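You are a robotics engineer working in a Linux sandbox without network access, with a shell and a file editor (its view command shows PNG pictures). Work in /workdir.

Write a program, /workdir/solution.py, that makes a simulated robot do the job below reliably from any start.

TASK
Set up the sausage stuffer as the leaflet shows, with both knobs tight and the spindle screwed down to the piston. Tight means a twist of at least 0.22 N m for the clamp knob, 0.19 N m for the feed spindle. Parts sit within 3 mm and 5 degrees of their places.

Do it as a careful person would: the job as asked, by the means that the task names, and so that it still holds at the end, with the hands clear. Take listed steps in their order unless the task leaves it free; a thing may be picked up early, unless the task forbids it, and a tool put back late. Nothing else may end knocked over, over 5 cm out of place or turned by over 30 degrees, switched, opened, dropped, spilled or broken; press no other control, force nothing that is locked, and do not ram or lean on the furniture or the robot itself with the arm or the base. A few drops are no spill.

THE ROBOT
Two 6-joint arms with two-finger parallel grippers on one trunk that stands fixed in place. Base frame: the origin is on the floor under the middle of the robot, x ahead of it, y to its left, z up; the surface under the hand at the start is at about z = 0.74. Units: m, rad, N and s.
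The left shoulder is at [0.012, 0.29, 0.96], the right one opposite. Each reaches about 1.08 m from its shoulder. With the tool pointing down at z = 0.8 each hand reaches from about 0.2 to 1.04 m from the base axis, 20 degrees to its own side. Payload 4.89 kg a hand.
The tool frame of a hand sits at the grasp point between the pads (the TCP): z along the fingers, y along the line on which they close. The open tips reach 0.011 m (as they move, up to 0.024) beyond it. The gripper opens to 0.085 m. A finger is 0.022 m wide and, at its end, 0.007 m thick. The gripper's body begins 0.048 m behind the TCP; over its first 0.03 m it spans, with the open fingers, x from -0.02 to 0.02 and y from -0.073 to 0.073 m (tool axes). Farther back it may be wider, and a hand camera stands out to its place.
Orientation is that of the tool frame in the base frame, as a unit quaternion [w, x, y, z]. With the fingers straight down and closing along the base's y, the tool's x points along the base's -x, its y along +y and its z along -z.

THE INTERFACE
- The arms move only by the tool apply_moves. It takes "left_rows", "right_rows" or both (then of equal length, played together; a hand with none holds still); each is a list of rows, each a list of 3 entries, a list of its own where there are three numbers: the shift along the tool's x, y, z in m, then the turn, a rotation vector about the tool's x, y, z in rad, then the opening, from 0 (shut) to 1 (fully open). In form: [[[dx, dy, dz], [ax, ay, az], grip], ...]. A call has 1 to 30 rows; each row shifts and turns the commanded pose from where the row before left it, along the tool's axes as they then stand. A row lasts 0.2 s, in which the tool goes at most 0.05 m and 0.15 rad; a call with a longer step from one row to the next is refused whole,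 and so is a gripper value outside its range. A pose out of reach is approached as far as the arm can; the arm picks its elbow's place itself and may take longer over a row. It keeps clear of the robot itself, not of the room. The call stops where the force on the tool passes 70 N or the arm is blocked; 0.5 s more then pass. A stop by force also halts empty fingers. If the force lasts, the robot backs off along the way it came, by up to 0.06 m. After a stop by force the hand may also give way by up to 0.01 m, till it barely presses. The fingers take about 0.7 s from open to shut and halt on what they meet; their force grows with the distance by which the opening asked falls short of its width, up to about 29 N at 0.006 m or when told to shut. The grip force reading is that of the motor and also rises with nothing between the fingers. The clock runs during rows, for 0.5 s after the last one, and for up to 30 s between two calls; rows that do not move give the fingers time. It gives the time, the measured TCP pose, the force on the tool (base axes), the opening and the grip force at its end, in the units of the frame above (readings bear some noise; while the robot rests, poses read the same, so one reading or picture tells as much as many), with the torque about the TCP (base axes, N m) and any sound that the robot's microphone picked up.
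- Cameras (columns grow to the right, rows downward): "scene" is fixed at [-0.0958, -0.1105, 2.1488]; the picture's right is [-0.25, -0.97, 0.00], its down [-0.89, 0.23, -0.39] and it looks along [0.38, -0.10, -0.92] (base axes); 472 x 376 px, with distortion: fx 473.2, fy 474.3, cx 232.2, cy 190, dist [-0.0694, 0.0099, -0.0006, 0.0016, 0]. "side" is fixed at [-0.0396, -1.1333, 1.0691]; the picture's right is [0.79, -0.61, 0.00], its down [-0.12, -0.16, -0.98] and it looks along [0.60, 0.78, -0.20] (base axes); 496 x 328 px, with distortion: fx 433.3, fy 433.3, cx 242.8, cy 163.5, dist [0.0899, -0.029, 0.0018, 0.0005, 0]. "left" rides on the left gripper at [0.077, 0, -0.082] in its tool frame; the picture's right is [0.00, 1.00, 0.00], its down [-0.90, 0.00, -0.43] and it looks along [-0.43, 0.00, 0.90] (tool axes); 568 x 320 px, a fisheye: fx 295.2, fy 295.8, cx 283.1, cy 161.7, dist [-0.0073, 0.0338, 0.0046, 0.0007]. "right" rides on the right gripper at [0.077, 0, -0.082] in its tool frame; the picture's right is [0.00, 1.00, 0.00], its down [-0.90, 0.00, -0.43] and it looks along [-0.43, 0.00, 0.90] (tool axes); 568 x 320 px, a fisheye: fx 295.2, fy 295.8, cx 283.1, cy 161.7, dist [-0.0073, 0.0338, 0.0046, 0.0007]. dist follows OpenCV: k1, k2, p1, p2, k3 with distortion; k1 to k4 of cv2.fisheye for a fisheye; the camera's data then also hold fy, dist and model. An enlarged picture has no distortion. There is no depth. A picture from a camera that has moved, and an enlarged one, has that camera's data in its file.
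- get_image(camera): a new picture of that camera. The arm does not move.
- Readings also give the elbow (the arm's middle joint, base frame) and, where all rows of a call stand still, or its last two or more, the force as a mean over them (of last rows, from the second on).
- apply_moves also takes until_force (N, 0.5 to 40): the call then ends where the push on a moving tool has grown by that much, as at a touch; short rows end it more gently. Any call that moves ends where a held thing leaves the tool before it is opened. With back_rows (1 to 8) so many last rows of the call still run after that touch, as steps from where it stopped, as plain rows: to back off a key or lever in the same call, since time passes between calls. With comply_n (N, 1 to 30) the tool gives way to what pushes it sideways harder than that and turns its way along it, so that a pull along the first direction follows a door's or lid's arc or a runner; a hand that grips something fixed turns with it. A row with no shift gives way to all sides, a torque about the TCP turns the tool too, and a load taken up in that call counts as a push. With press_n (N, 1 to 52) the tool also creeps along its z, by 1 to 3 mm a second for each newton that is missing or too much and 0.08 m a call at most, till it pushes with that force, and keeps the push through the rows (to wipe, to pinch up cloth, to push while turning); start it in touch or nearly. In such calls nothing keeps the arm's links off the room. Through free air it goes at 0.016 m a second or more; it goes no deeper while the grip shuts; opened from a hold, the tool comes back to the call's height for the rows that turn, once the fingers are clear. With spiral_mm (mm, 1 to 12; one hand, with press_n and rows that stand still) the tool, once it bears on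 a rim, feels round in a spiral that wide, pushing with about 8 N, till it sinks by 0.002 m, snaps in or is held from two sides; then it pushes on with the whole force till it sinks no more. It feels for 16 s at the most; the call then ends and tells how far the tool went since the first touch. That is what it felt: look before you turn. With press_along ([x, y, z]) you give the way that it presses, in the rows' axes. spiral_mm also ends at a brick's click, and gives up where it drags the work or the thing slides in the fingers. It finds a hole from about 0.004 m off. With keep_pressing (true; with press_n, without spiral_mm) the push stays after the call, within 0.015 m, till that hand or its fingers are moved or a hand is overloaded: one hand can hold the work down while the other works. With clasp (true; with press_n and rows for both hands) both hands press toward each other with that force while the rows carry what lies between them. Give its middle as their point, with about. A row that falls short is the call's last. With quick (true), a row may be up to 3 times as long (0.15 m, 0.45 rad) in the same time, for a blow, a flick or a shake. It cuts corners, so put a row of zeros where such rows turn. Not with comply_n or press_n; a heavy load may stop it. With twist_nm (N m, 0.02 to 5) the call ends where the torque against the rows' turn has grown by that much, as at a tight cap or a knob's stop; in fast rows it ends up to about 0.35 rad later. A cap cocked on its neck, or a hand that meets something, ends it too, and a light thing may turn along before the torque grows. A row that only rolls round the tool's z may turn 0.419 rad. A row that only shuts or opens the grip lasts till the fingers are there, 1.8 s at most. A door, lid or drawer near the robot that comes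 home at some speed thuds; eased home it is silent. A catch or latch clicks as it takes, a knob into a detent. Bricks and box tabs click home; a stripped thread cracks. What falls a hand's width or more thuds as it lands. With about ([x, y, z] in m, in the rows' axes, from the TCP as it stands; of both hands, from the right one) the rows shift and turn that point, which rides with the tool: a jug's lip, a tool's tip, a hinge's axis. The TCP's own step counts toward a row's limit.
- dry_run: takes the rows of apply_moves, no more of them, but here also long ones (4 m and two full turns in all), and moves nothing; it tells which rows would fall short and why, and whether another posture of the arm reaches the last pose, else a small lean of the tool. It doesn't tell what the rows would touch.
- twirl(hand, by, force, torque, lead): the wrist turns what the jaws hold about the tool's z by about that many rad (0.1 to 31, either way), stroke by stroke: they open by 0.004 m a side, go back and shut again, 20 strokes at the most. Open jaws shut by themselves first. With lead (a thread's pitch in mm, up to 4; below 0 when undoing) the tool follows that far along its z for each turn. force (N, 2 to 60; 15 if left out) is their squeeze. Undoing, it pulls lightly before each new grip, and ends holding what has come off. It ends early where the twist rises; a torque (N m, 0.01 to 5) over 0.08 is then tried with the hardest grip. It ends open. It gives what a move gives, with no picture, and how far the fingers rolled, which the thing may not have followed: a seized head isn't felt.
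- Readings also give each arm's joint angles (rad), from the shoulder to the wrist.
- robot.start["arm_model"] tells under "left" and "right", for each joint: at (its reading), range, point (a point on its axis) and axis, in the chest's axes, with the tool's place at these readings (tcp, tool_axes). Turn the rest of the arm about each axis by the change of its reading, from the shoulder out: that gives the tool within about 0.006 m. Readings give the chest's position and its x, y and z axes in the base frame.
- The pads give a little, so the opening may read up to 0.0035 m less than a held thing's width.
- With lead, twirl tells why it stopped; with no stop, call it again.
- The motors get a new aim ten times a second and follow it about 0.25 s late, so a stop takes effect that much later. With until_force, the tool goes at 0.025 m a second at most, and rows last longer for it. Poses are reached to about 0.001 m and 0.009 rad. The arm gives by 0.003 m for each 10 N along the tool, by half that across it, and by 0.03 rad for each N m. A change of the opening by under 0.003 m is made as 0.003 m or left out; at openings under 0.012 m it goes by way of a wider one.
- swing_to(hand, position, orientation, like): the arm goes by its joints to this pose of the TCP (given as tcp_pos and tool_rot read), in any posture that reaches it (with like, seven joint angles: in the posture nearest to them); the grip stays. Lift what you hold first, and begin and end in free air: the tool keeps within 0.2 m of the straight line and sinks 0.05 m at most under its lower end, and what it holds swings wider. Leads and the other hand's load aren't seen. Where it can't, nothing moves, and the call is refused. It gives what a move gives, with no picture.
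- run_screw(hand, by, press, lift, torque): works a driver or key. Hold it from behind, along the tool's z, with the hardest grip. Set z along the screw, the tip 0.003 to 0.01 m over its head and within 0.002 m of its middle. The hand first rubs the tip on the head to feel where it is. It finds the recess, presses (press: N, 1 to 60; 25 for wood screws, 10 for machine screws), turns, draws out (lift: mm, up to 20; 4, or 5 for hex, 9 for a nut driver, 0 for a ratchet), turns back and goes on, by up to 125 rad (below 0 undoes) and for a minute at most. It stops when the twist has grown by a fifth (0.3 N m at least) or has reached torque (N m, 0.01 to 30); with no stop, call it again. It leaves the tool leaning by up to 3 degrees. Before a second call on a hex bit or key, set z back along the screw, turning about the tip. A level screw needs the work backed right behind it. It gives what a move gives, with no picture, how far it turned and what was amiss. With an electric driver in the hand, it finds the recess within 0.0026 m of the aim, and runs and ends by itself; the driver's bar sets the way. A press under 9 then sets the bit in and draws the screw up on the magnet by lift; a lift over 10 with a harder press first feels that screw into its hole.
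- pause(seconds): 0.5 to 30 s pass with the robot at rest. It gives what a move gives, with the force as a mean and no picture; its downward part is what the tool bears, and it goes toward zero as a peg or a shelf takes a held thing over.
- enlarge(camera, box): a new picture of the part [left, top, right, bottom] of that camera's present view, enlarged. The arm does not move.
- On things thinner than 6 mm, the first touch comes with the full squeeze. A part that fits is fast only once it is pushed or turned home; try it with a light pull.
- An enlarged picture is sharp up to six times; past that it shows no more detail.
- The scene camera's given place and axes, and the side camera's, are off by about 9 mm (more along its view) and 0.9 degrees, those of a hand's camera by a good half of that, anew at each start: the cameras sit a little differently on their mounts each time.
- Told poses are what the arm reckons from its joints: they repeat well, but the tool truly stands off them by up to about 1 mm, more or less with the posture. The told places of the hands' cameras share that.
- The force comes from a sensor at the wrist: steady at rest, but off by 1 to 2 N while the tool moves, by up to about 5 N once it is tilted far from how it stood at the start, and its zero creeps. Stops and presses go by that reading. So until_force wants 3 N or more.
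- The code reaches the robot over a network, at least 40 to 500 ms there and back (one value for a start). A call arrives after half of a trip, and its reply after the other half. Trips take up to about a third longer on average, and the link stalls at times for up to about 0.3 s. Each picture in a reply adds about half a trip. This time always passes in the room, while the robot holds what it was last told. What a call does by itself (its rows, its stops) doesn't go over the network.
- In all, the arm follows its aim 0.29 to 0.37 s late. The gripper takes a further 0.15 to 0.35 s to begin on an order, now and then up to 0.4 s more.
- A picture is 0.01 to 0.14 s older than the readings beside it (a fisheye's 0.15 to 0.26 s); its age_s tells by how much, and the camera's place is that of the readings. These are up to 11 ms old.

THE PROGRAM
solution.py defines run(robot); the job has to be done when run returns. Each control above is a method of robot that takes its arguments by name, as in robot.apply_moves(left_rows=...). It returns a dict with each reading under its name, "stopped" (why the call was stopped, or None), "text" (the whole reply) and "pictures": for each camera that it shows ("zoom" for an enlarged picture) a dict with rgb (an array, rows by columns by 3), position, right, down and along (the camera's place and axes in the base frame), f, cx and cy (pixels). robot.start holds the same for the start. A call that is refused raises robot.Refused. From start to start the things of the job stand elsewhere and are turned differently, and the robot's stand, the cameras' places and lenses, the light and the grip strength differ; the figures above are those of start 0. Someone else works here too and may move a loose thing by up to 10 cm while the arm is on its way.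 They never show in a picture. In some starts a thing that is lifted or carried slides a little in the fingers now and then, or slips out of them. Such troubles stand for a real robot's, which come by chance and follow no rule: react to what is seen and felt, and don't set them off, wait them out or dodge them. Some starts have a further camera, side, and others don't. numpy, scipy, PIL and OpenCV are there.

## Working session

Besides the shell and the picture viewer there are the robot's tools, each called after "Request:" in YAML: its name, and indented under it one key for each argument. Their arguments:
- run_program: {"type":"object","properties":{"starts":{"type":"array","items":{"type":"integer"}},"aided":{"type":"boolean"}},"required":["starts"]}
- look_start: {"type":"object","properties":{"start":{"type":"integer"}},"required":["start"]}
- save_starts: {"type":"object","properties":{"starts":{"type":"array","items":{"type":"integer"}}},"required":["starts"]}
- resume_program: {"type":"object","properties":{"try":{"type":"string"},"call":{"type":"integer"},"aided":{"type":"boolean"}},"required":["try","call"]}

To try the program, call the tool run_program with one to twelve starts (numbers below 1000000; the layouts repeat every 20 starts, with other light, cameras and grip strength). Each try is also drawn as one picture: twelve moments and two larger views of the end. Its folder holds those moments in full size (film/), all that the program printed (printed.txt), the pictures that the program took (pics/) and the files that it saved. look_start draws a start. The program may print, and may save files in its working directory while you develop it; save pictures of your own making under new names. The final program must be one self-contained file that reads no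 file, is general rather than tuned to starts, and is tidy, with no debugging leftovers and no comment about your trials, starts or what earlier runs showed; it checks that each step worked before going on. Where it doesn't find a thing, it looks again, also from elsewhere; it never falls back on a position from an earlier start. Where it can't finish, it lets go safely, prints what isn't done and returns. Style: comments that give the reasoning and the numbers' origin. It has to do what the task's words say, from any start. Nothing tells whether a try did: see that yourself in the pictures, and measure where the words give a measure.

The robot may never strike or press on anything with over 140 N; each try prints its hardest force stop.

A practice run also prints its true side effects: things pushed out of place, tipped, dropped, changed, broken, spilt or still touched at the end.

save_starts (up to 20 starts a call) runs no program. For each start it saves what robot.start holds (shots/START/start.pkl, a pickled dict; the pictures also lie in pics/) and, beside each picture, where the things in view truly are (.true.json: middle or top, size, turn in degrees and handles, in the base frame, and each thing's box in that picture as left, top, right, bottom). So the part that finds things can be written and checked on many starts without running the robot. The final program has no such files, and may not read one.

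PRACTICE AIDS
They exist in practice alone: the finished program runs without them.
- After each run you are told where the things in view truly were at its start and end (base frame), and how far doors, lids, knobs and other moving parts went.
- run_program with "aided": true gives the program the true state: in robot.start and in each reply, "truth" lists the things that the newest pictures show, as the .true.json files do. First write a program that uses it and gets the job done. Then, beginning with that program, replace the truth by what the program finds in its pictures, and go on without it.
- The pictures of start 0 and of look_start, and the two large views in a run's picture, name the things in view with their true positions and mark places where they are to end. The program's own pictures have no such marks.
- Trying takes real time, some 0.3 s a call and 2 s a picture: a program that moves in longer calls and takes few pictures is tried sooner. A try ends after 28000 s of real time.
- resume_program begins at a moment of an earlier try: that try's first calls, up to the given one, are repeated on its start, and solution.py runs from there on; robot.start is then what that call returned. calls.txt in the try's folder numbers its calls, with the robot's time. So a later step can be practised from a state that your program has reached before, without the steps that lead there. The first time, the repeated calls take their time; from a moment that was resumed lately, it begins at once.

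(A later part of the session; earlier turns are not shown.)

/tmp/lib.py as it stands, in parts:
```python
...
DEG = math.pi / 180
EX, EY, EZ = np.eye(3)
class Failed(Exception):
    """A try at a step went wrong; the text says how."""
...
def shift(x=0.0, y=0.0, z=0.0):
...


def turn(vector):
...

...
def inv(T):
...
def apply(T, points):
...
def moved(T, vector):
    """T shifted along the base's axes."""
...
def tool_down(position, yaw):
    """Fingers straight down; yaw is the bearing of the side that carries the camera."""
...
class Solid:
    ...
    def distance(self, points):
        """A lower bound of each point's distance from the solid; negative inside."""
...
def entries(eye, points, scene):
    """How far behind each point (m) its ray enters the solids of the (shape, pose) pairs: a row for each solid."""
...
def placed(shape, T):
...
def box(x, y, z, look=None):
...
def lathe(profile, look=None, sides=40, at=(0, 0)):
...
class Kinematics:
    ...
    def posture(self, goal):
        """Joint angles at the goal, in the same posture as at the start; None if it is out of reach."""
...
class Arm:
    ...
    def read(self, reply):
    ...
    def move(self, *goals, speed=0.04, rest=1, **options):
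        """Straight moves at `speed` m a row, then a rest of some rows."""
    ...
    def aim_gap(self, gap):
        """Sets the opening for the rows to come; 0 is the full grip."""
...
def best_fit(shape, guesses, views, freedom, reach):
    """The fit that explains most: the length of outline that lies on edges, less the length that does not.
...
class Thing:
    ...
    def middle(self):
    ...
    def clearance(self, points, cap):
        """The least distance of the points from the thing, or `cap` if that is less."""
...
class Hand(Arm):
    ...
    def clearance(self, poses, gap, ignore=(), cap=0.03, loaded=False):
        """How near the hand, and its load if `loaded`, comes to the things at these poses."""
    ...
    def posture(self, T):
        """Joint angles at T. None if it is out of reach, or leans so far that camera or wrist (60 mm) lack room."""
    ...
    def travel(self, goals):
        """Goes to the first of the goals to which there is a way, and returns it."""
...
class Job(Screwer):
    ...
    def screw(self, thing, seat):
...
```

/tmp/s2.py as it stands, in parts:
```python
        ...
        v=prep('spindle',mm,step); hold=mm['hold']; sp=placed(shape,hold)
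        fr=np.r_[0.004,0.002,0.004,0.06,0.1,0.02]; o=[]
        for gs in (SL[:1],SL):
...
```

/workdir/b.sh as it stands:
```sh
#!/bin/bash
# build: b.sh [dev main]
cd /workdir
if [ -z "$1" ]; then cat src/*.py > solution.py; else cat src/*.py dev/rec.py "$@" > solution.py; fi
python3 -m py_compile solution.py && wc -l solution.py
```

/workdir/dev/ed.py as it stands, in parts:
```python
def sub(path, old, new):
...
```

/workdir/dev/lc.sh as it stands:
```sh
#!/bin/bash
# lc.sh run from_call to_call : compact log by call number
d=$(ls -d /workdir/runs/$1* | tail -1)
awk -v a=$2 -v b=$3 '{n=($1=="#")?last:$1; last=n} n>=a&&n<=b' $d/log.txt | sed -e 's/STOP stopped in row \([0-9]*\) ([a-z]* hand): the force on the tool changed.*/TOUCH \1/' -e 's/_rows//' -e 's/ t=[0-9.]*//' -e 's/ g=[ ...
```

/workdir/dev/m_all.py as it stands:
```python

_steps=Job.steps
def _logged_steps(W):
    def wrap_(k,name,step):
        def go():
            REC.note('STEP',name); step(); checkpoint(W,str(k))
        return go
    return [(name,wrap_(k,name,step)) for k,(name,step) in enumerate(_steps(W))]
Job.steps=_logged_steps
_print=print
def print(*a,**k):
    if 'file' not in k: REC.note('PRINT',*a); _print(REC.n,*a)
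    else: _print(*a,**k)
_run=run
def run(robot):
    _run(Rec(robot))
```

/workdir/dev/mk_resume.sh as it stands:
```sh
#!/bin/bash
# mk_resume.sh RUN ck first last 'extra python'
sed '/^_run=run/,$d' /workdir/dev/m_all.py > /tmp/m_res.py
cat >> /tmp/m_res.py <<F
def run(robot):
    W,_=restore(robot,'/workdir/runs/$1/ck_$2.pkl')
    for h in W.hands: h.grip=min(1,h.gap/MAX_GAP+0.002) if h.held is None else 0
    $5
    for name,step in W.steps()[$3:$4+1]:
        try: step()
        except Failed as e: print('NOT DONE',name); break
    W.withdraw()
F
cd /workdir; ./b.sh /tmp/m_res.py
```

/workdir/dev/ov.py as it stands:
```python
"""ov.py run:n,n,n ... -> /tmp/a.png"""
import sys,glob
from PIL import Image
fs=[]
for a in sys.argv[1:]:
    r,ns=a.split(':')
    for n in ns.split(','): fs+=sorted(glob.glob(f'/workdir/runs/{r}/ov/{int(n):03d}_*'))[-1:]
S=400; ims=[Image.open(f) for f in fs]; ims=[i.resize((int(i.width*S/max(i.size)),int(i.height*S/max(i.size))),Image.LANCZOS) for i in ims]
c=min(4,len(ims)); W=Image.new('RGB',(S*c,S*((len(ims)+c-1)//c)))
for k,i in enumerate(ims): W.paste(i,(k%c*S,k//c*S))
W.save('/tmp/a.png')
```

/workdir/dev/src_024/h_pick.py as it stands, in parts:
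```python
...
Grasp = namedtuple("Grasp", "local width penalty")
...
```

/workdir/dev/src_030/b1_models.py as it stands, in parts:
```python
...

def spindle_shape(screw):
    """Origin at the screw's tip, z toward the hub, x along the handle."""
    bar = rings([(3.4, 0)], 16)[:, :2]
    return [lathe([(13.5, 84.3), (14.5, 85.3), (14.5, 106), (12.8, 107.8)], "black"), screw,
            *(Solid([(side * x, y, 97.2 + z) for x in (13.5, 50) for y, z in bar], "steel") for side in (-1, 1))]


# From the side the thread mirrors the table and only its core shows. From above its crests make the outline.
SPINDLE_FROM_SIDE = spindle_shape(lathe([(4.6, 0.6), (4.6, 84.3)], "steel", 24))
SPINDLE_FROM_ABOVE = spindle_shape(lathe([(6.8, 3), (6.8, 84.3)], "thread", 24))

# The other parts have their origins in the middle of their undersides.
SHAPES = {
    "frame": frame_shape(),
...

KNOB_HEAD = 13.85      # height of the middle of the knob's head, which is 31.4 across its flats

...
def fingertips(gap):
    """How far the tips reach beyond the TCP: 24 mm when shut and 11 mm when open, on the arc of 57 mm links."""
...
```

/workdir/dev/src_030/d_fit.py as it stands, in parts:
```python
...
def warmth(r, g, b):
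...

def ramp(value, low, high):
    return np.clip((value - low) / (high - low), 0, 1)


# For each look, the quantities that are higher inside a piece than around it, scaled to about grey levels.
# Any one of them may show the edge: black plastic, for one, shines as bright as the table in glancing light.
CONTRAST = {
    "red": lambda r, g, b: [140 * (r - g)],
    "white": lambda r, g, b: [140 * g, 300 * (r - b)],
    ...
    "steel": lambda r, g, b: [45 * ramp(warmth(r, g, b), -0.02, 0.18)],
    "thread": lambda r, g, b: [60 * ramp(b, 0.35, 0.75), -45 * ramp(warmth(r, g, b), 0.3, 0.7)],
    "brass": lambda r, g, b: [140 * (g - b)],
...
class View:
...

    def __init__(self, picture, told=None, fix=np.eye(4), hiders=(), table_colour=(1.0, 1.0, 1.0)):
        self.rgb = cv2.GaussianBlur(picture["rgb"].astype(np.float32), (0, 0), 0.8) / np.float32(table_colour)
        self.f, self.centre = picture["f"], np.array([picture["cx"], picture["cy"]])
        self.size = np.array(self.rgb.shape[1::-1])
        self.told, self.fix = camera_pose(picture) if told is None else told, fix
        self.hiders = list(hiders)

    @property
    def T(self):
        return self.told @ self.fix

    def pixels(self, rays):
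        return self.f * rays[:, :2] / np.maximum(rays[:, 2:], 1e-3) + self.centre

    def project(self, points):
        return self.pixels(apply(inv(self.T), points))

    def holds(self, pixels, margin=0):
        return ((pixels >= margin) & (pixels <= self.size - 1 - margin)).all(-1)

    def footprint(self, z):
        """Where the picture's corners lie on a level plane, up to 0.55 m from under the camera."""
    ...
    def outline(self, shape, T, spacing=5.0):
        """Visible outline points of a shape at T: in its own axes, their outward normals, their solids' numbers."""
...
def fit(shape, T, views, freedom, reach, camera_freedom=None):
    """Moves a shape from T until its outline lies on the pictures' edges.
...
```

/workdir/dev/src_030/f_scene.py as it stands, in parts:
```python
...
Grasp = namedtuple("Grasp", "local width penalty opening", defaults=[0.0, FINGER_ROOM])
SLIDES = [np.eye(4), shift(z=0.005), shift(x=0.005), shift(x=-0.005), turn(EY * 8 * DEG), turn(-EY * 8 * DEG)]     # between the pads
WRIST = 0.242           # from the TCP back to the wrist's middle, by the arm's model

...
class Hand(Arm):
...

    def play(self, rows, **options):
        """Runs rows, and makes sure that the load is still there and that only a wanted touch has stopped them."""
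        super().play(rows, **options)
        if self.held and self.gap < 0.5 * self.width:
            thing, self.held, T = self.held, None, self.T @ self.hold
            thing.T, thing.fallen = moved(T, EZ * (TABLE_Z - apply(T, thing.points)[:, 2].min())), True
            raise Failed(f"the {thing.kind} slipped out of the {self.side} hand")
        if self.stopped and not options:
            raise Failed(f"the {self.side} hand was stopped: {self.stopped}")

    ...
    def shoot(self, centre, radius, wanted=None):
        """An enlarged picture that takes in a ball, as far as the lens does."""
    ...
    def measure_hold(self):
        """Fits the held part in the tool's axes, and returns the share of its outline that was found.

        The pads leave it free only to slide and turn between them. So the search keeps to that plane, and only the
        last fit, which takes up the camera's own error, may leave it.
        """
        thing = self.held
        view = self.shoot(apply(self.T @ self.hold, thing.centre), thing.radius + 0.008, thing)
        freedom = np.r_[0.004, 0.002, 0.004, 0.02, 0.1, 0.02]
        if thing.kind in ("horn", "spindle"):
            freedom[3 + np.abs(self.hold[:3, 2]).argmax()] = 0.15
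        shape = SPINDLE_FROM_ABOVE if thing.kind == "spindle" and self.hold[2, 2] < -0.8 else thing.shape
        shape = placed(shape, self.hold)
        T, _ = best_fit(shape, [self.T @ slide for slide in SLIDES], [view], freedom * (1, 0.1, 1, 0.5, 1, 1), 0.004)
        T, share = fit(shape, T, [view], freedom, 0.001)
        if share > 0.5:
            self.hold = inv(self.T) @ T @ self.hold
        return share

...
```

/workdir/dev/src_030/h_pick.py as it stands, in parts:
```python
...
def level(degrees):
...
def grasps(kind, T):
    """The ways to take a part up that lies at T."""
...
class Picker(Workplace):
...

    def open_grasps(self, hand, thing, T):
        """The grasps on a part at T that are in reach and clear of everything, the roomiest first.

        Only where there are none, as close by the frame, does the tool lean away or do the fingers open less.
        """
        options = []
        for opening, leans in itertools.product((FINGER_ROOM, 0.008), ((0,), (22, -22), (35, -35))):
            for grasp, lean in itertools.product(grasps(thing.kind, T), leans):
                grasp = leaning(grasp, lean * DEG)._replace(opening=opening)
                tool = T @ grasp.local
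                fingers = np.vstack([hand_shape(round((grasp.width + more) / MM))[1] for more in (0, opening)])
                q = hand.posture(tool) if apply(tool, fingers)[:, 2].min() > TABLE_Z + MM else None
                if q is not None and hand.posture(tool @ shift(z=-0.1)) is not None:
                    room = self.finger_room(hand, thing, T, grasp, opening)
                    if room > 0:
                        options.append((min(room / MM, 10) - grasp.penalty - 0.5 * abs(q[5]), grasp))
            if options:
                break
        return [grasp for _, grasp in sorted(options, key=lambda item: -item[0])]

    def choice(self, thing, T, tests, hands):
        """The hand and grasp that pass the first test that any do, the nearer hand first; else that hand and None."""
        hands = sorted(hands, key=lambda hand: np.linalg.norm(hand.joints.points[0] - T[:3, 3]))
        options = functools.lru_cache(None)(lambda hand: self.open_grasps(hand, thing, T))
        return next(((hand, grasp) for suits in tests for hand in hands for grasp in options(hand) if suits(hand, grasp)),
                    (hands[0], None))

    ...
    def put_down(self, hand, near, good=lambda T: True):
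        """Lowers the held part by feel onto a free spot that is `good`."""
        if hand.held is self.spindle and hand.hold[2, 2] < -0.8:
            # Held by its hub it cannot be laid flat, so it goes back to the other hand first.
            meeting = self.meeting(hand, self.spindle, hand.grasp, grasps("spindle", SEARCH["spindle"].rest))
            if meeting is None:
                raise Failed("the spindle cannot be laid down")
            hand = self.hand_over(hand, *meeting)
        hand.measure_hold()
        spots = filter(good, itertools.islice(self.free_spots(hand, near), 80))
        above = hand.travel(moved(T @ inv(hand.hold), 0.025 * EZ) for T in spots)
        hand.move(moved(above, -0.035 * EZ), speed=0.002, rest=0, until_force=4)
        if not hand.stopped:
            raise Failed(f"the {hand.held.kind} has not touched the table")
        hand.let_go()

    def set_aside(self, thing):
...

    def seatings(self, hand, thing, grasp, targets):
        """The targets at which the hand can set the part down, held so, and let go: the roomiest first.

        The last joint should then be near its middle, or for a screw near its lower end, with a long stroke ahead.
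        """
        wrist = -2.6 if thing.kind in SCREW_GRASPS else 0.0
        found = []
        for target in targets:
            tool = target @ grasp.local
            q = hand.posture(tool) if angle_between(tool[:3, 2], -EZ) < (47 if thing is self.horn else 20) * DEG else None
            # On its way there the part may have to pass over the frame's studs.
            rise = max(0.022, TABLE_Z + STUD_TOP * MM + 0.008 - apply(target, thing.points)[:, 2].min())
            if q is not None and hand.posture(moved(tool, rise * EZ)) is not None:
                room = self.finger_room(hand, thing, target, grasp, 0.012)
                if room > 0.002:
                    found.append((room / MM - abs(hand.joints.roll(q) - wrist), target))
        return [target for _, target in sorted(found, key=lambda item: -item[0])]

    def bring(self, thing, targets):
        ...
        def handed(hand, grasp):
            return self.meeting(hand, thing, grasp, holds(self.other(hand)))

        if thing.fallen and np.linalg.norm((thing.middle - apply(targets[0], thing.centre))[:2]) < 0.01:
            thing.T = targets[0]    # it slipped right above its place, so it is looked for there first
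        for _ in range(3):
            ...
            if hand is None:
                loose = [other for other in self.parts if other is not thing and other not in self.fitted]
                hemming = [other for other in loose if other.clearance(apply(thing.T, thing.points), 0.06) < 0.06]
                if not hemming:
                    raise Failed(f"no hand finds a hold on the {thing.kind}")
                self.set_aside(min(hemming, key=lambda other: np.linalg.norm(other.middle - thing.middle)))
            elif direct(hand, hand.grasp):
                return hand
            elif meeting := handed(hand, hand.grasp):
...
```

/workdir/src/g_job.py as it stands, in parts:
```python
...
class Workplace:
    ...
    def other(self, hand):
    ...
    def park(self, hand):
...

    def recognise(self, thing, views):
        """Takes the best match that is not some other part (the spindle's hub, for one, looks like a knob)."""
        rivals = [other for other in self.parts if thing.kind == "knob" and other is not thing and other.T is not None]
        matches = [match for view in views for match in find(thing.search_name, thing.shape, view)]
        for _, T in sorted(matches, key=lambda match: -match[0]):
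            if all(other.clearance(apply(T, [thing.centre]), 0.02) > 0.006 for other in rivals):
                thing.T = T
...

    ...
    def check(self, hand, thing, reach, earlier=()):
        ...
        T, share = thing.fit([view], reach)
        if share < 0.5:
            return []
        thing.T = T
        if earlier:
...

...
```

```bash
cd /workdir && cat > /tmp/e2.py <<'E'
exec(open('/workdir/dev/ed.py').read())
sub('d_fit.py','''def ramp(value, low, high):
    return np.clip((value - low) / (high - low), 0, 1)
''','''def ramp(value, low, high):
    return np.clip((value - low) / (high - low), 0, 1)


def pale(r, g, b):
    """1 on bright steel and on the table; 0 on red, on brass and in the dark."""
    return ramp(b, 0.25, 0.75) * (1 - ramp(warmth(r, g, b), 0.3, 0.7))
''')
sub('d_fit.py','''[60 * ramp(b, 0.35, 0.75), -45 * ramp(warmth(r, g, b), 0.3, 0.7)],''','''[60 * pale(r, g, b), 45 * pale(r, g, b) * ramp(warmth(r, g, b), -0.02, 0.18)],''')
sub('b1_models.py','''def spindle_shape(screw):''','''def spindle_shape(screw, handle_look="steel"):''')
sub('b1_models.py','''for y, z in bar], "steel") for side''','''for y, z in bar], handle_look) for side''')
sub('b1_models.py','''# From the side the thread mirrors the table and only its core shows. From above its crests make the outline.
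SPINDLE_FROM_SIDE = spindle_shape(lathe([(4.6, 0.6), (4.6, 84.3)], "steel", 24))
SPINDLE_FROM_ABOVE = spindle_shape(lathe([(6.8, 3), (6.8, 84.3)], "thread", 24))
''','''# From the side the thread mirrors the table and only its core shows. From above its crests make the outline.
# In the hand the polished handle is so near the camera that its uncertain edges would outweigh the screw's tip.
SPINDLE_FROM_SIDE = spindle_shape(lathe([(4.6, 0.6), (4.6, 84.3)], "steel", 24))
SPINDLE_FROM_ABOVE = spindle_shape(lathe([(6.8, 3), (6.8, 84.3)], "thread", 24))
SPINDLE_IN_HAND = spindle_shape(SPINDLE_FROM_ABOVE[1], None)
''')
sub('f_scene.py','''SLIDES = [np.eye(4), shift(z=0.005), shift(x=0.005), shift(x=-0.005), turn(EY * 8 * DEG), turn(-EY * 8 * DEG)]     # between the pads
''','''
# How a part may have moved between the pads. The spindle's short hub also rocks, a little even across them.
SLIDES = [np.eye(4), shift(z=0.005), shift(x=0.005), shift(x=-0.005), turn(EY * 8 * DEG), turn(-EY * 8 * DEG)]
ROCKINGS = SLIDES[:2] + [turn(side * axis * DEG) for axis in (5 * EY, 10 * EY, 15 * EY, 5 * EX) for side in (1, -1)]
''')
s=open('/workdir/src/f_scene.py').read()
i=s.index('        """Fits the held part in the tool'); j=s.index('        if share > 0.5:\n            self.hold = inv')
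s=s[:i]+'''        """Fits the held part in the tool's axes, and returns the share of its outline that was found."""
        thing = self.held
        view = self.shoot(apply(self.T @ self.hold, thing.centre), thing.radius + 0.008, thing)
        rolls = thing.kind in ("horn", "spindle")
        freedom = np.r_[0.004, 0.002, 0.004, 0.12 if rolls else 0.02, 0.1, 0.02]
        shape, moves = (SPINDLE_IN_HAND, ROCKINGS) if self.has_hub else (thing.shape, SLIDES)
        shape, guesses = placed(shape, self.hold), [self.T @ move for move in moves]
        if thing.kind == "spindle":
            # Held by its screw, too little of it shows to choose among several guesses.
            T, share = best_fit(shape, guesses if self.has_hub else guesses[:1], [view], freedom, 0.004)
        else:
            # The search keeps to the pads' plane; only the last fit, which takes up the camera's error, may leave it.
            T, _ = best_fit(shape, guesses, [view], freedom * (1, 0.1, 1, 0.5, 1, 1), 0.004)
            T, share = fit(shape, T, [view], freedom, 0.001)
'''+s[j:]
open('/workdir/src/f_scene.py','w').write(s)
sub('f_scene.py','''    def play(self, rows, **options):
        """Runs rows, and makes sure''','''    @property
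    def has_hub(self):
        """Whether it holds the spindle by the hub, rather than across the screw."""
        return self.held is not None and self.held.kind == "spindle" and self.hold[2, 2] < -0.8

    def play(self, rows, **options):
        """Runs rows, and makes sure''')
sub('h_pick.py','''        if hand.held is self.spindle and hand.hold[2, 2] < -0.8:''','''        if hand.has_hub:''')
E
python3 /tmp/e2.py; ./b.sh dev/m_all.py
sed -i 's/0.06,0.1,0.02\]/0.12,0.1,0.02]/' /tmp/s2.py; OMP_NUM_THREADS=1 python3 /tmp/s2.py E
```

```text
1955 solution.py
E small 65 | single: bad 3 med [0.86 0.75 0.38 0.66 0.02] low 1 | multi: bad 0 med [0.87 0.74 0.38 0.64 0.02] low 0
   030_start46 491 15 [[0.8, 2.9, -3.2, 2.7, 1.1], [0.8, 2.5, -2.4, 2.2, 1.1]]
E big 23 | single: bad 20 med [ 0.73  2.91 -3.1   2.87  0.25] low 1 | multi: bad 1 med [0.87 0.95 0.2  0.67 0.33] low 0
```

```bash
cd /workdir && W=170 dev/lc.sh 030_start43 206 330 | grep -v "^[0-9]* mv" | head -70; ls runs/030_start43 runs/030_start43/film
```

```text
   # PRINT Try 2: the bridge slipped out of the left hand.
   # fit 225 check 0.99 d [3.53, 3.04, -6.15, 30.84, 1.3, -0.84]
   # fit 228 check 1.0 d [0.02, -0.01, 1.04, -0.38, 0.18, 0.15]
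   # fit 228 check 1.0 d [0.07, 0.46, 0.2, 0.37, -0.25, 0.0]
   # fit 233 check 0.81 d [-0.97, 2.27, -0.19, 1.73, 0.72, 4.33]
   # fit 236 check 0.75 d [0.76, -4.66, -0.02, -3.42, -0.23, -0.22]
   # fit 236 check 0.78 d [-0.03, 2.62, 0.38, 2.39, 0.0, -0.17]
   # fit 239 check 0.61 d [-0.01, 2.25, 0.25, 1.67, 0.17, 0.59]
   # fit 239 check 0.7 d [-0.1, -1.77, -0.01, -1.06, -0.01, -0.08]
   # fit 244 measure_hold 0.39 d [-0.43, -0.02, -3.67, 2.6, 4.92, 0.45]
   # fit 244 measure_hold 0.41 d [0.35, 0.03, -1.35, 0.64, 1.07, 0.11]
   # fit 255 check 1.0 d [0.03, 0.76, 0.58, 0.18, 0.05, -0.12]
   # fit 258 check 1.0 d [-0.17, -0.11, 1.21, -0.6, 0.16, 0.12]
   # fit 258 check 0.99 d [0.14, 0.42, 0.02, 0.3, -0.17, -0.03]
   # PRINT Try 3: no hand finds a hold on the bridge.
   # fit 261 check 1.0 d [-0.07, 0.72, 0.74, 0.37, 0.03, -0.06]
   # fit 264 check 1.0 d [-0.13, 0.31, 0.97, -0.61, 0.13, 0.08]
   # fit 264 check 1.0 d [0.1, 0.58, 0.64, 0.51, -0.15, -0.0]
   # PRINT Try 4: no hand finds a hold on the bridge.
   # fit 283 check 0.63 d [-0.24, -2.73, -1.39, -8.28, 0.19, -1.15]
   # fit 286 check 0.62 d [-0.74, -7.47, 14.77, -157.84, 2.59, -0.7]
   # fit 286 check 0.55 d [8.71, -1.88, -3.26, -96.73, 0.02, -0.06]
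   # fit 291 check 0.92 d [-0.31, -0.35, -0.32, 0.13, 0.06, -0.21]
   # fit 294 check 0.78 d [0.6, 0.05, 0.31, -0.93, -0.4, 1.47]
   # fit 294 check 0.87 d [-0.33, 0.94, -0.16, 0.77, 0.27, -0.42]
   # fit 297 check 0.82 d [0.18, -1.52, 0.35, -0.9, -0.06, -0.08]
   # fit 297 check 0.83 d [-0.16, 1.1, -0.27, 0.69, 0.06, 0.27]
   # fit 302 measure_hold 0.75 d [-0.02, 0.05, 0.79, 0.68, 0.41, 0.18]
   # fit 302 measure_hold 0.75 d [0.02, 0.13, -0.06, 0.67, 0.06, 0.18]
   # fit 312 check 0.79 d [1.95, 2.27, 5.45, 7.0, 2.19, -0.86]
   # fit 315 check 1.0 d [2.31, 1.27, 17.95, 179.19, 1.15, 2.73]
   # fit 315 check 0.77 d [1.27, 3.07, 4.33, -1.48, -2.6, 1.19]
   # PRINT Try 5: no hand finds a hold on the bridge.
   # fit 318 check 0.99 d [-0.01, 0.98, -1.25, 0.49, 0.38, -0.22]
   # fit 321 check 0.0 d [0.18, 0.08, -0.41, 0.13, -0.23, -0.18]
   # fit 327 check 0.73 d [-3.44, -1.57, -3.78, -88.0, 1.19, -2.38]
   # fit 330 check 0.58 d [-2.02, 0.27, -1.68, 0.46, 0.28, 0.44]
   # fit 330 check 0.65 d [-2.87, 0.28, 3.45, -2.64, -0.73, -0.24]
   # PRINT Try 6: no hand finds a hold on the bridge.
   # PRINT Giving up, since six tries have failed. Not done: fitting the bridge, screwing the first knob tight, screwing the second knob tight, screwing the spindle tight
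runs/030_start43:
calls.txt
ck_0.pkl
ck_1.pkl
ck_2.pkl
ck_3.pkl
ck_4.pkl
film
film.png
log.txt
ov
pics
printed.txt
solution.py
views.pkl

runs/030_start43/film:
00_0s.png
01_50s.png
02_78s.png
03_104s.png
04_135s.png
05_176s.png
06_213s.png
07_268s.png
08_337s.png
09_432s.png
10_539s.png
11_659s.png
```

```bash
cd /workdir && python3 dev/ov.py 030_start43:225,228,258,283,286,315,318,327
```

```text
(no output)
```

View /tmp/a.png

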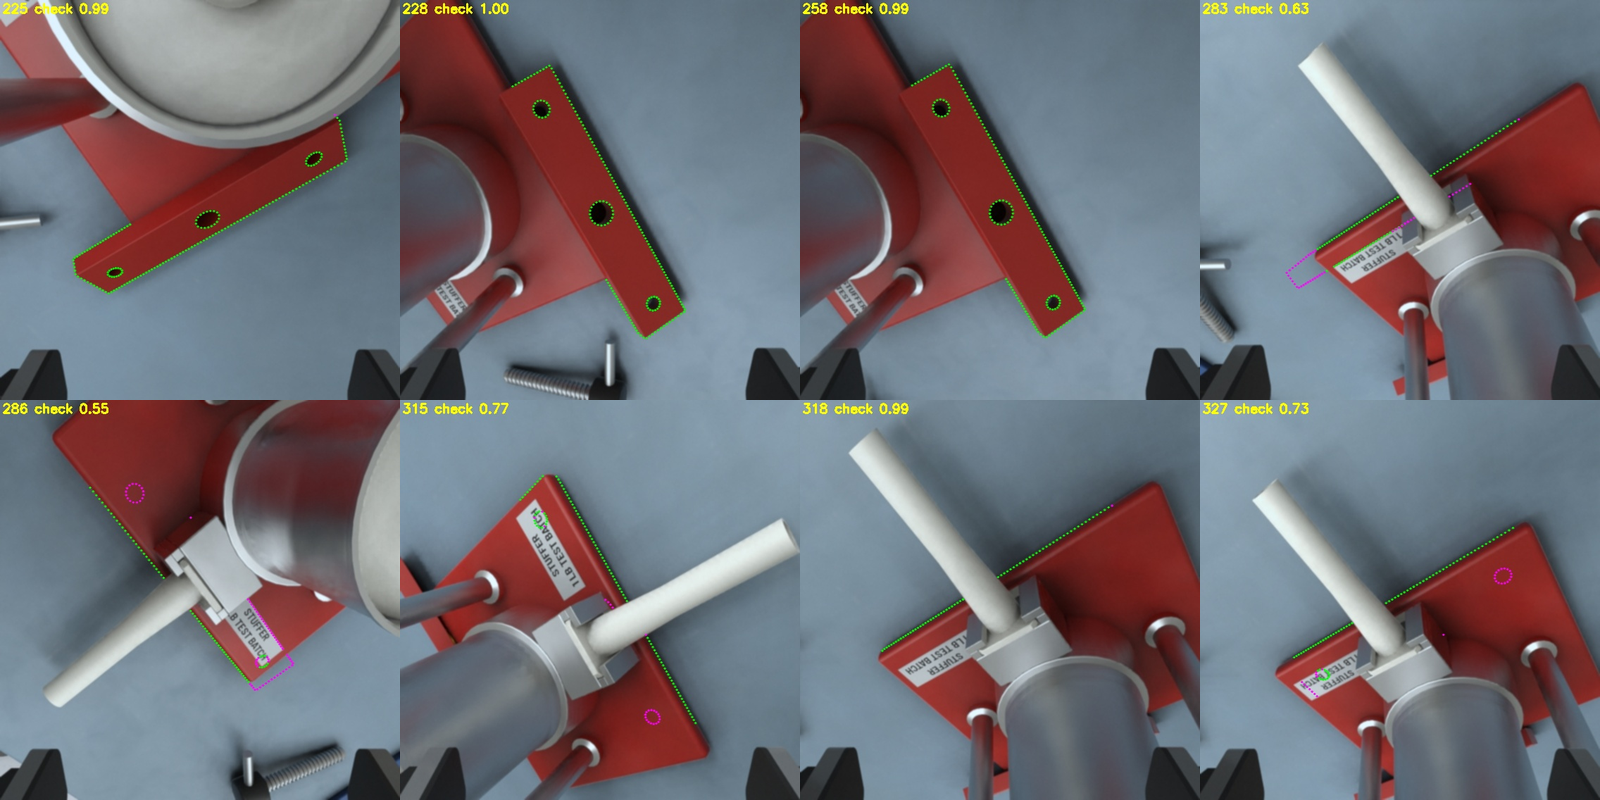

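```bash
cd /workdir && cat > /tmp/e3.py <<'E'
exec(open('/workdir/dev/ed.py').read())
sub('g_job.py','''    def recognise(self, thing, views):
        """Takes the best match that is not some other part (the spindle's hub, for one, looks like a knob)."""
''','''    def is_plate(self, thing, T):
        """Whether what passes for the bridge at T is only a strip of the frame's plate, which is as red."""
        if thing is not self.bridge or self.frame.T is None:
            return False
        return np.mean(OVER_PLATE.distance(apply(inv(self.frame.T) @ T, thing.points)) < 0) > 0.75

    def recognise(self, thing, views):
        """Takes the best match that is not some other thing (the spindle's hub, for one, looks like a knob)."""
''')
sub('g_job.py','''            if all(other.clearance(apply(T, [thing.centre]), 0.02) > 0.006 for other in rivals):''',
'''            if all(other.clearance(apply(T, [thing.centre]), 0.02) > 0.006 for other in rivals) and not self.is_plate(thing, T):''')
sub('g_job.py','''        if share < 0.5:
            return []
        thing.T = T''','''        if share < 0.5 or self.is_plate(thing, T):
            return []
        thing.T = T''')
sub('b1_models.py','''KNOB_HEAD = 13.85 ''','''OVER_PLATE = box((-103, 103), (-88, 78), (-10, 60))
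KNOB_HEAD = 13.85 ''')
sub('h_pick.py','''    def open_grasps(self, hand, thing, T):
        """The grasps on a part at T that are in reach''','''    def open_grasps(self, hand, thing, T, candidates):
        """Those of the grasps on a part at T that are in reach''')
sub('h_pick.py','''itertools.product(grasps(thing.kind, T), leans)''','''itertools.product(candidates, leans)''')
sub('h_pick.py','''    def choice(self, thing, T, tests, hands):
        """The hand and grasp that pass the first test that any do, the nearer hand first; else that hand and None."""
        hands = sorted(hands, key=lambda hand: np.linalg.norm(hand.joints.points[0] - T[:3, 3]))
        options = functools.lru_cache(None)(lambda hand: self.open_grasps(hand, thing, T))
''','''    def choice(self, thing, T, tests, hands, candidates=None):
        """The hand and grasp that pass the first test that any do, the nearer hand first; else that hand and None."""
        hands = sorted(hands, key=lambda hand: np.linalg.norm(hand.joints.points[0] - T[:3, 3]))
        options = functools.lru_cache(None)(lambda hand: self.open_grasps(hand, thing, T, candidates or grasps(thing.kind, T)))
''')
sub('h_pick.py','''    def seatings(self, hand, thing, grasp, targets):''','''    def drag(self, thing):
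        """Draws a part 0.04 m under the shut fingertips, the way that leaves it the most room."""
        points, others = apply(thing.T, thing.points), self.left.others([thing])
        step = max((0.04 * level(a) for a in range(0, 360, 15)),
                   key=lambda step: min(other.clearance(points + step, 0.05) for other in others))
        top = thing.middle - EZ * entries(thing.middle + EZ, thing.middle[None], [(thing.shape, thing.T)]).min()
        touches = [Grasp(inv(thing.T) @ tool_down(top + fingertips(0) * EZ, a * DEG), 0.0) for a in range(0, 360, 30)]

        def reaches(hand, touch):
            return hand.posture(moved(thing.T @ touch.local, step)) is not None

        hand, touch = self.choice(thing, thing.T, [reaches], self.hands, touches)
        if touch is None or thing is self.barrel:       # the barrel would topple
            raise Failed(f"no hand finds a hold on the {thing.kind}")
        self.park(self.other(hand))
        hand.aim_gap(0)
        above = hand.travel([moved(thing.T @ touch.local, 0.02 * EZ)])
        hand.move(moved(above, -0.028 * EZ), speed=0.002, rest=0, until_force=4)
        if hand.stopped:
            hand.move(moved(hand.T, step), speed=0.004, press_n=10, press_along=(-hand.T[2, :3]).tolist())
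            thing.T, thing.fallen = moved(thing.T, step), True
        hand.move(moved(hand.T, 0.04 * EZ), speed=0.02)

    def make_room(self, thing):
        """Frees a part that offers no hold: a loose neighbour is set aside, but from the frame it is drawn away."""
        points = apply(thing.T, thing.points)
        loose = [other for other in self.parts if other is not thing and other not in self.fitted]
        hemming = [other for other in loose if other.clearance(points, 0.06) < 0.06]
        if hemming and self.frame.clearance(points, 0.02) > 0.015:
            self.set_aside(min(hemming, key=lambda other: np.linalg.norm(other.middle - thing.middle)))
        else:
            self.drag(thing)

    def seatings(self, hand, thing, grasp, targets):''')
sub('h_pick.py','''                loose = [other for other in self.parts if other is not thing and other not in self.fitted]
                hemming = [other for other in loose if other.clearance(apply(thing.T, thing.points), 0.06) < 0.06]
                if not hemming:
                    raise Failed(f"no hand finds a hold on the {thing.kind}")
                self.set_aside(min(hemming, key=lambda other: np.linalg.norm(other.middle - thing.middle)))
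''','''                self.make_room(thing)
''')
E
python3 /tmp/e3.py; W=170 dev/lc.sh 030_start43 180 226 | cut -c1-170 | tail -42; grep -n "^206\|^207\|^2[01][0-9]" runs/030_start43/calls.txt | head -30
```

```text
182 mv left=13 p=[0.7501,0.0068,0.8167] F=[0.19,-0.26,0.48] M=[0.03,0.0,0.02] gap=0.0851 q6=-1.255  
   # fit 183 check 1.0 d [-0.12, 0.38, -0.37, 0.0, -0.06, -0.0]
   # fit 183 check 0.99 d [0.09, -0.09, -0.26, -0.03, -0.08, 0.02]
184 mv left=5 p=[0.7494,0.0064,0.8055] F=[0.07,-0.32,0.47] M=[0.01,-0.02,0.01] gap=0.0543 q6=-1.251  
185 mv left=12 until_force=6 p=[0.7497,0.0067,0.7661] F=[0.0,-0.4,0.7] M=[0.06,0.0,0.02] gap=0.0543 q6=-1.253  
186 mv left=3 p=[0.7496,0.0067,0.7662] F=[0.19,-0.38,0.78] M=[-0.14,0.04,-0.05] gap=0.034 q6=-1.251  
187 mv left=9 p=[0.7491,0.007,0.8159] F=[0.23,-0.26,-2.32] M=[0.03,0.05,0.0] gap=0.034 q6=-1.253  
   # fit 188 measure_hold 0.99 d [-0.19, 0.03, 0.51, 0.06, -0.04, -0.05]
   # fit 188 measure_hold 0.98 d [-0.0, 0.07, 0.0, 0.26, -0.0, -0.0]
190 mv left=18 p=[0.7494,0.0068,0.9196] F=[-0.1,-0.2,-0.3] M=[0.04,-0.01,0.0] gap=0.0 q6=-1.253 STOP stopped in row 5 (left hand): the held thing left the tool; the comma
   # PRINT Try 1: the bridge slipped out of the left hand.
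192 mv left=13 p=[0.749,0.0069,0.9071] F=[0.18,-0.09,0.17] M=[-0.01,0.04,0.01] gap=0.0851 q6=-0.169  
   # fit 193 check 1.0 d [0.85, -0.86, -1.0, -0.03, 0.02, -0.28]
195 mv left=17 p=[0.7504,0.0077,0.9072] F=[-0.07,-0.25,0.38] M=[0.06,-0.02,0.0] gap=0.0851 q6=-1.737  
   # fit 196 check 1.0 d [-0.27, 0.94, -0.86, 3.44, 0.11, 0.02]
   # fit 196 check 1.0 d [0.21, -0.33, -1.16, -0.81, -0.22, -0.01]
198 mv left=9 p=[0.7536,0.008,0.8165] F=[-0.28,-0.5,0.28] M=[0.07,-0.07,0.01] gap=0.0851 q6=-1.272  
   # fit 199 check 1.0 d [0.04, -0.68, -1.22, -2.79, -0.07, -0.02]
   # fit 199 check 0.99 d [-0.04, 0.42, -0.66, 1.87, 0.07, 0.01]
200 mv left=5 p=[0.7515,0.007,0.8064] F=[0.11,-0.5,0.36] M=[0.1,0.02,0.0] gap=0.0543 q6=-1.257  
201 mv left=12 until_force=6 p=[0.7505,0.0069,0.7667] F=[0.0,-0.6,0.5] M=[0.08,0.0,0.02] gap=0.0543 q6=-1.265  
202 mv left=3 p=[0.7505,0.0069,0.7667] F=[0.03,-0.28,0.43] M=[0.05,-0.04,0.03] gap=0.034 q6=-1.265  
203 mv left=9 p=[0.7505,0.0065,0.8166] F=[-0.24,-0.38,-2.49] M=[0.05,-0.02,0.0] gap=0.034 q6=-1.264  
   # fit 204 measure_hold 1.0 d [-0.15, -0.22, 0.97, 0.27, -0.15, 0.08]
   # fit 204 measure_hold 1.0 d [-0.01, -0.2, -0.02, -0.64, 0.02, 0.0]
206 mv left=18 p=[0.7504,0.0064,0.873] F=[-0.1,0.4,0.1] M=[-0.04,0.01,0.0] gap=0.0 q6=-1.264 STOP stopped in row 4 (left hand): the held thing left the tool; the commande
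   # PRINT Try 2: the bridge slipped out of the left hand.
208 mv left=22 p=[0.4203,0.4432,1.2001] F=[0.12,-0.06,0.03] M=[0.02,0.07,0.0] gap=0.0 q6=-0.44  
209 mv left=15 p=[0.7701,0.339,1.2017] F=[-0.44,-0.26,-0.09] M=[0.0,-0.11,0.01] gap=0.0 q6=-0.073  
212 mv left=12 p=[0.53,0.3415,1.1993] F=[0.6,0.1,0.18] M=[-0.02,0.12,0.0] gap=0.0 q6=-0.124  
215 mv right=19 p=[0.7706,-0.2001,1.1998] F=[-0.05,-1.35,0.22] M=[0.18,0.0,-0.02] gap=0.016 q6=0.12  
218 mv right=12 p=[0.5297,-0.2003,1.1997] F=[0.47,-0.85,0.33] M=[0.08,0.09,-0.02] gap=0.016 q6=0.176  
222 mv right=16 p=[0.4207,-0.5997,1.1996] F=[0.0,-1.53,0.31] M=[0.17,0.05,-0.02] gap=0.016 q6=-0.801  
224 mv left=18 p=[0.712,0.0017,0.9081] F=[0.37,-0.23,0.23] M=[0.05,0.03,0.01] gap=0.0851 q6=-0.169  
   # fit 225 check 0.99 d [3.53, 3.04, -6.15, 30.84, 1.3, -0.84]
200:200 386.1 s apply_moves
201:201 389.2 s apply_moves
202:202 391.1 s apply_moves
203:203 393.6 s apply_moves
204:204 393.7 s enlarge
205:205 394.7 s dry_run
206:206 395.9 s apply_moves
207:207 396.1 s dry_run
208:208 401.2 s apply_moves
209:209 404.9 s apply_moves
210:210 405.0 s enlarge
211:211 405.2 s enlarge
212:212 408.4 s apply_moves
213:213 408.5 s enlarge
214:214 408.7 s enlarge
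215:215 413.3 s apply_moves
216:216 413.4 s enlarge
217:217 413.6 s enlarge
218:218 416.8 s apply_moves
219:219 416.9 s enlarge
```

```bash
cd /workdir && dev/mk_resume.sh 030_start43 4 5 5 'W.bridge.fallen=True'
```

```text
1996 solution.py
```

Request:
resume_program:
  try: "030_start43"
  call: 206
  aided: true

```text
start 43: the program ran to its end; ended at 521 s after 60 calls; force stops 0; side effects: none; picture: runs/032_start43/film.png
truly, at the start (base frame, m): stuffer frame middle [0.619, 0.063, 0.834], turned -91.0 degrees; stuffing horn middle [0.595, -0.279, 0.762], turned -115.0 degrees; filled barrel middle [0.454, -0.06, 0.79], turned 44.0 degrees; piston middle [0.456, 0.079, 0.756], turned 144.0 degrees; bridge middle [0.75, 0.007, 0.747], turned -93.0 degrees; clamp knob middle [0.412, -0.305, 0.75], turned 9.0 degrees; clamp knob middle [0.757, -0.252, 0.75], turned 68.0 degrees; feed spindle middle [0.61, -0.09, 0.752], turned -121.0 degrees; drying board middle [0.598, -0.269, 0.759], turned -97.0 degrees
truly, at the end (base frame, m): stuffer frame middle [0.619, 0.063, 0.834], turned -91.0 degrees; stuffing horn middle [0.498, 0.066, 0.774], turned -91.0 degrees; filled barrel middle [0.625, 0.064, 0.842], turned 54.0 degrees; piston middle [0.625, 0.063, 0.88], turned 112.0 degrees; bridge middle [0.625, 0.063, 0.909], turned -91.0 degrees; clamp knob middle [0.412, -0.305, 0.75], turned 9.0 degrees; clamp knob middle [0.757, -0.252, 0.75], turned 68.0 degrees; feed spindle middle [0.598, -0.109, 0.752], turned 60.0 degrees
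```

```bash
cd /workdir && W=170 dev/lc.sh 032_start43 206 270 | cut -c1-170 | head -60
```

```text
206 mv left=12 until_force=6 p=[0.7419,-0.0225,0.7668] F=[0.0,-0.1,0.8] M=[0.02,-0.01,0.01] gap=0.0536 q6=-1.169  
207 mv left=3 p=[0.7419,-0.0226,0.7669] F=[-0.05,-0.13,0.78] M=[-0.05,-0.02,0.0] gap=0.034 q6=-1.169  
208 mv left=9 p=[0.7422,-0.0227,0.8165] F=[0.09,-0.31,-2.6] M=[0.0,0.05,0.01] gap=0.034 q6=-1.169  
   # fit 209 measure_hold 0.97 d [0.22, -0.07, 1.63, 0.27, -0.2, 0.07]
   # fit 209 measure_hold 0.97 d [-0.0, 0.07, -0.02, 0.33, 0.01, 0.01]
211 mv left=30 p=[0.5214,0.1312,1.1339] F=[-1.6,-4.6,-4.7] M=[-0.48,0.24,-0.14] gap=0.034 q6=-0.019  
212 mv left=4 p=[0.5112,0.1379,1.1419] F=[-2.1,-4.73,-4.75] M=[-0.6,0.29,-0.14] gap=0.034 q6=-0.005  
   # fit 213 measure_hold 0.77 d [1.35, 0.09, 1.52, -0.13, -4.18, -0.29]
   # fit 213 measure_hold 0.76 d [0.09, 0.15, -0.02, 0.22, -0.06, -0.04]
215 mv right=21 p=[0.4413,0.0131,1.1604] F=[-1.63,1.35,-6.12] M=[0.87,-0.48,-0.28] gap=0.054 q6=0.061  
216 mv right=9 p=[0.4693,0.0664,1.1648] F=[-1.76,1.3,-6.59] M=[0.99,-0.53,-0.33] gap=0.054 q6=0.044  
217 mv right=12 until_force=6 p=[0.4895,0.1006,1.168] F=[-1.2,1.4,-5.9] M=[0.89,-0.47,-0.27] gap=0.054 q6=0.04  
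218 mv right=3 p=[0.4896,0.1004,1.168] F=[-0.89,1.19,-5.74] M=[0.89,-0.41,-0.37] gap=0.034 q6=0.04  
219 mv left=3 p=[0.5113,0.138,1.1418] F=[-2.08,-4.53,-3.08] M=[-0.61,0.32,-0.11] gap=0.0464 q6=-0.007  
220 mv left=6 p=[0.5333,0.1767,1.142] F=[-2.4,-5.0,-2.4] M=[-0.59,0.3,-0.09] gap=0.0464 q6=-0.007  
222 mv left=19 p=[0.4199,0.4432,1.2009] F=[0.51,-0.4,0.01] M=[0.08,0.08,0.0] gap=0.0464 q6=-0.44  
224 mv right=19 p=[0.6247,0.0633,0.9651] F=[-0.61,-1.01,0.07] M=[0.15,-0.11,-0.02] gap=0.034 q6=-1.021  
   # fit 225 measure_hold 1.0 d [0.45, -0.08, 0.9, 0.23, 0.34, 0.04]
   # fit 225 measure_hold 1.0 d [-0.01, 0.02, 0.0, 0.14, -0.0, -0.01]
   # fit 226 sight_frame 0.99 d [0.07, 0.39, 0.04, -0.02, 0.0, 0.0]
227 mv right=3 p=[0.6252,0.0634,0.9574] F=[0.02,-1.29,0.55] M=[0.18,0.01,0.0] gap=0.034 q6=-1.023  
228 mv right=14 until_force=4 p=[0.6255,0.0633,0.9504] F=[-0.5,-2.3,0.4] M=[0.31,-0.05,0.0] gap=0.034 q6=-1.023  
229 mv right=19 until_force=6 p=[0.625,0.0632,0.9288] F=[-0.9,-2.4,1.2] M=[0.38,-0.03,0.02] gap=0.034 q6=-1.021 TOUCH 17
   # fit 230 measure_hold 0.97 d [-0.06, -0.01, -0.06, 0.02, 0.2, -0.02]
   # fit 230 measure_hold 0.97 d [-0.0, 0.01, -0.0, 0.03, 0.0, -0.0]
231 mv right=3 p=[0.6248,0.0632,0.9288] F=[-0.65,-2.01,0.77] M=[0.31,-0.06,-0.01] gap=0.0456 q6=-1.023  
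232 mv right=6 p=[0.625,0.0632,0.974] F=[0.2,-2.0,-0.7] M=[0.26,0.03,-0.02] gap=0.0456 q6=-1.023  
   # fit 233 sight_frame 0.88 d [0.28, -0.21, 0.09, -0.02, -0.0, -0.02]
   # fit 234 check 0.96 d [-0.04, 0.08, -0.04, -0.0, -0.0, 0.01]
235 pause seconds=0.5 p=[0.6251,0.0632,0.9738] F=[0.11,-1.71,-0.71] M=[0.27,0.02,-0.03] gap=0.0456 q6=-1.023  
   # CHECKPOINT 5 235
237 mv right=24 p=[0.4157,-0.5985,1.2005] F=[-0.1,-2.18,0.07] M=[0.34,-0.03,-0.02] gap=0.0456 q6=-0.799  
```

```bash
cd /workdir && W=170 dev/lc.sh 032_start43 0 206 | cut -c1-170 | head -60
```

```text
   # STEP fitting the bridge
179 mv left=13 p=[0.7502,0.007,0.9059] F=[-0.18,0.0,-0.18] M=[0.0,-0.06,0.0] gap=0.0851 q6=-0.168  
   # fit 180 check 0.0 d [0.0, 0.0, 0.72, 0.01, -0.03, -0.0]
182 mv left=9 p=[0.7503,0.0069,1.046] F=[-0.12,-0.15,-0.06] M=[0.0,-0.02,-0.01] gap=0.0851 q6=-0.168  
185 mv left=9 p=[0.7105,0.0062,0.9092] F=[0.35,-0.13,0.14] M=[0.0,0.03,0.01] gap=0.0851 q6=-0.171  
   # fit 186 check 0.59 d [-2.66, -8.05, -1.83, -71.5, -4.69, -0.9]
188 mv left=19 p=[0.7094,0.0035,0.9261] F=[0.04,-0.33,0.45] M=[0.04,0.01,0.0] gap=0.0851 q6=-1.751  
   # fit 189 check 0.56 d [3.95, -5.67, 11.23, 76.62, 2.79, -1.16]
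   # fit 189 check 1.0 d [-0.78, 2.63, 0.14, 28.21, 4.09, -1.3]
191 mv left=30 p=[0.7092,0.006,0.9277] F=[-0.3,-0.4,-0.2] M=[0.06,-0.03,0.01] gap=0.0 q6=1.957  
192 mv left=14 p=[0.7098,0.0058,0.8077] F=[0.08,-0.14,0.45] M=[-0.01,-0.01,0.01] gap=0.0 q6=2.48  
193 mv left=17 until_force=4 p=[0.7101,0.0059,0.7931] F=[0.3,0.0,0.3] M=[0.0,0.05,0.01] gap=0.0 q6=2.489 TOUCH 12
194 mv left=15 press_n=10 press_along=[-0.0, -0.0, 1.0] p=[0.75,0.0055,0.7778] F=[-4.5,-1.2,9.6] M=[0.04,0.01,0.02] gap=0.0 q6=2.47  
195 mv left=7 p=[0.7504,0.0059,0.8131] F=[0.0,-0.2,-0.5] M=[0.04,0.0,0.01] gap=0.0 q6=2.47  
197 mv left=29 p=[0.7505,0.0057,0.9148] F=[0.2,-0.09,-0.36] M=[0.03,0.01,0.0] gap=0.0847 q6=-0.169  
   # fit 198 check 0.99 d [-1.03, -4.31, 13.01, -35.64, -0.37, -0.34]
200 mv left=17 p=[0.7432,0.0055,0.9071] F=[0.47,0.21,0.37] M=[-0.03,0.08,0.01] gap=0.0847 q6=-1.737  
   # fit 201 check 0.98 d [0.23, 0.02, 2.22, 6.71, -0.69, -0.11]
   # fit 201 check 0.99 d [-0.11, 0.18, 2.84, -6.19, 0.61, 0.12]
203 mv left=14 p=[0.7408,-0.0227,0.8166] F=[0.42,-0.29,0.35] M=[0.04,0.04,0.02] gap=0.0847 q6=-1.176  
   # fit 204 check 1.0 d [0.14, -0.15, 1.35, 1.21, 0.04, 0.04]
   # fit 204 check 0.89 d [-0.1, 0.02, 1.19, -1.07, 0.01, -0.01]
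205 mv left=5 p=[0.7418,-0.0226,0.8062] F=[0.16,-0.2,0.44] M=[0.02,0.01,0.01] gap=0.054 q6=-1.178  
206 mv left=12 until_force=6 p=[0.7419,-0.0225,0.7668] F=[0.0,-0.1,0.8] M=[0.02,-0.01,0.01] gap=0.0536 q6=-1.169  
```

```bash
cd /workdir && dev/mk_resume.sh 030_start40 7 8 9 'W.spindle.fallen=True'; W=170 dev/lc.sh 030_start40 355 372 | cut -c1-170 | tail -12
```

```text
1996 solution.py
   # fit 360 check 0.85 d [-0.23, 1.96, 0.08, 0.07, 0.12, -3.64]
362 mv right=8 p=[0.3493,-0.4207,0.8338] F=[0.12,-0.02,-0.16] M=[-0.06,0.01,0.0] gap=0.0849 q6=0.949  
   # fit 363 check 0.84 d [0.08, -2.01, -0.43, -0.29, 0.04, 1.67]
   # fit 363 check 0.82 d [-0.1, 1.69, 0.43, 0.11, 0.04, -1.17]
364 mv right=5 p=[0.3492,-0.4216,0.8244] F=[0.22,-0.19,-0.2] M=[0.02,0.0,0.01] gap=0.0336 q6=0.927  
365 mv right=13 until_force=6 p=[0.3493,-0.4242,0.7841] F=[0.5,0.0,-0.1] M=[0.0,0.09,-0.01] gap=0.0336 q6=0.918  
366 mv right=3 p=[0.3493,-0.4242,0.7841] F=[0.3,-0.04,0.12] M=[0.06,0.07,0.0] gap=0.0141 q6=0.918  
367 mv right=9 p=[0.3498,-0.4247,0.8348] F=[0.23,-0.1,-1.01] M=[0.02,0.04,-0.02] gap=0.0 q6=0.918 STOP stopped in row 9 (right hand): the held thing left the tool; the co
   # PRINT Try 1: the spindle slipped out of the right hand.
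369 mv right=15 p=[0.3499,-0.4246,0.9185] F=[-0.2,-0.16,-0.94] M=[0.01,-0.07,-0.04] gap=0.0852 q6=-0.48  
   # fit 370 check 0.09 d [0.71, -0.18, 0.3, -0.43, -2.1, 0.88]
372 mv right=9 p=[0.3507,-0.4237,1.0583] F=[-0.39,-0.3,-0.8] M=[0.06,0.02,-0.02] gap=0.0852 q6=-0.475  
```

Request:
resume_program:
  try: "030_start40"
  call: 367
  aided: true

```text
start 40: the program ran to its end; ended at 1141 s after 116 calls; force stops 0; side effects: none; picture: runs/033_start40/film.png
truly, at the start (base frame, m): stuffer frame middle [0.484, -0.242, 0.834], turned 177.0 degrees; stuffing horn middle [0.328, -0.534, 0.753], turned -136.0 degrees; filled barrel middle [0.449, -0.044, 0.79], turned -145.0 degrees; piston middle [0.674, -0.023, 0.756], turned 47.0 degrees; bridge middle [0.417, 0.116, 0.747], turned 37.0 degrees; clamp knob middle [0.48, -0.534, 0.75], turned 2.0 degrees; clamp knob middle [0.318, -0.238, 0.75], turned -114.0 degrees; feed spindle middle [0.35, -0.424, 0.766], turned -168.0 degrees; leaflet middle [0.74, -0.588, 0.873], turned -92.0 degrees; drying board middle [0.436, -0.427, 0.759], turned -97.0 degrees
truly, at the end (base frame, m): stuffer frame middle [0.484, -0.242, 0.834], turned 177.0 degrees; stuffing horn middle [0.491, -0.121, 0.774], turned 177.0 degrees; filled barrel middle [0.485, -0.247, 0.842], turned -172.0 degrees; piston middle [0.484, -0.247, 0.88], turned 23.0 degrees; bridge middle [0.484, -0.248, 0.909], turned -3.0 degrees; clamp knob middle [0.554, -0.251, 0.926], turned 158.0 degrees; clamp knob middle [0.414, -0.243, 0.926], turned 20.0 degrees; feed spindle middle [0.484, -0.248, 0.951], turned -32.0 degrees
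```

```bash
cd /workdir && ./b.sh dev/m_all.py && rm -rf dev/src_034 && cp -r src dev/src_034
```

```text
1991 solution.py
```

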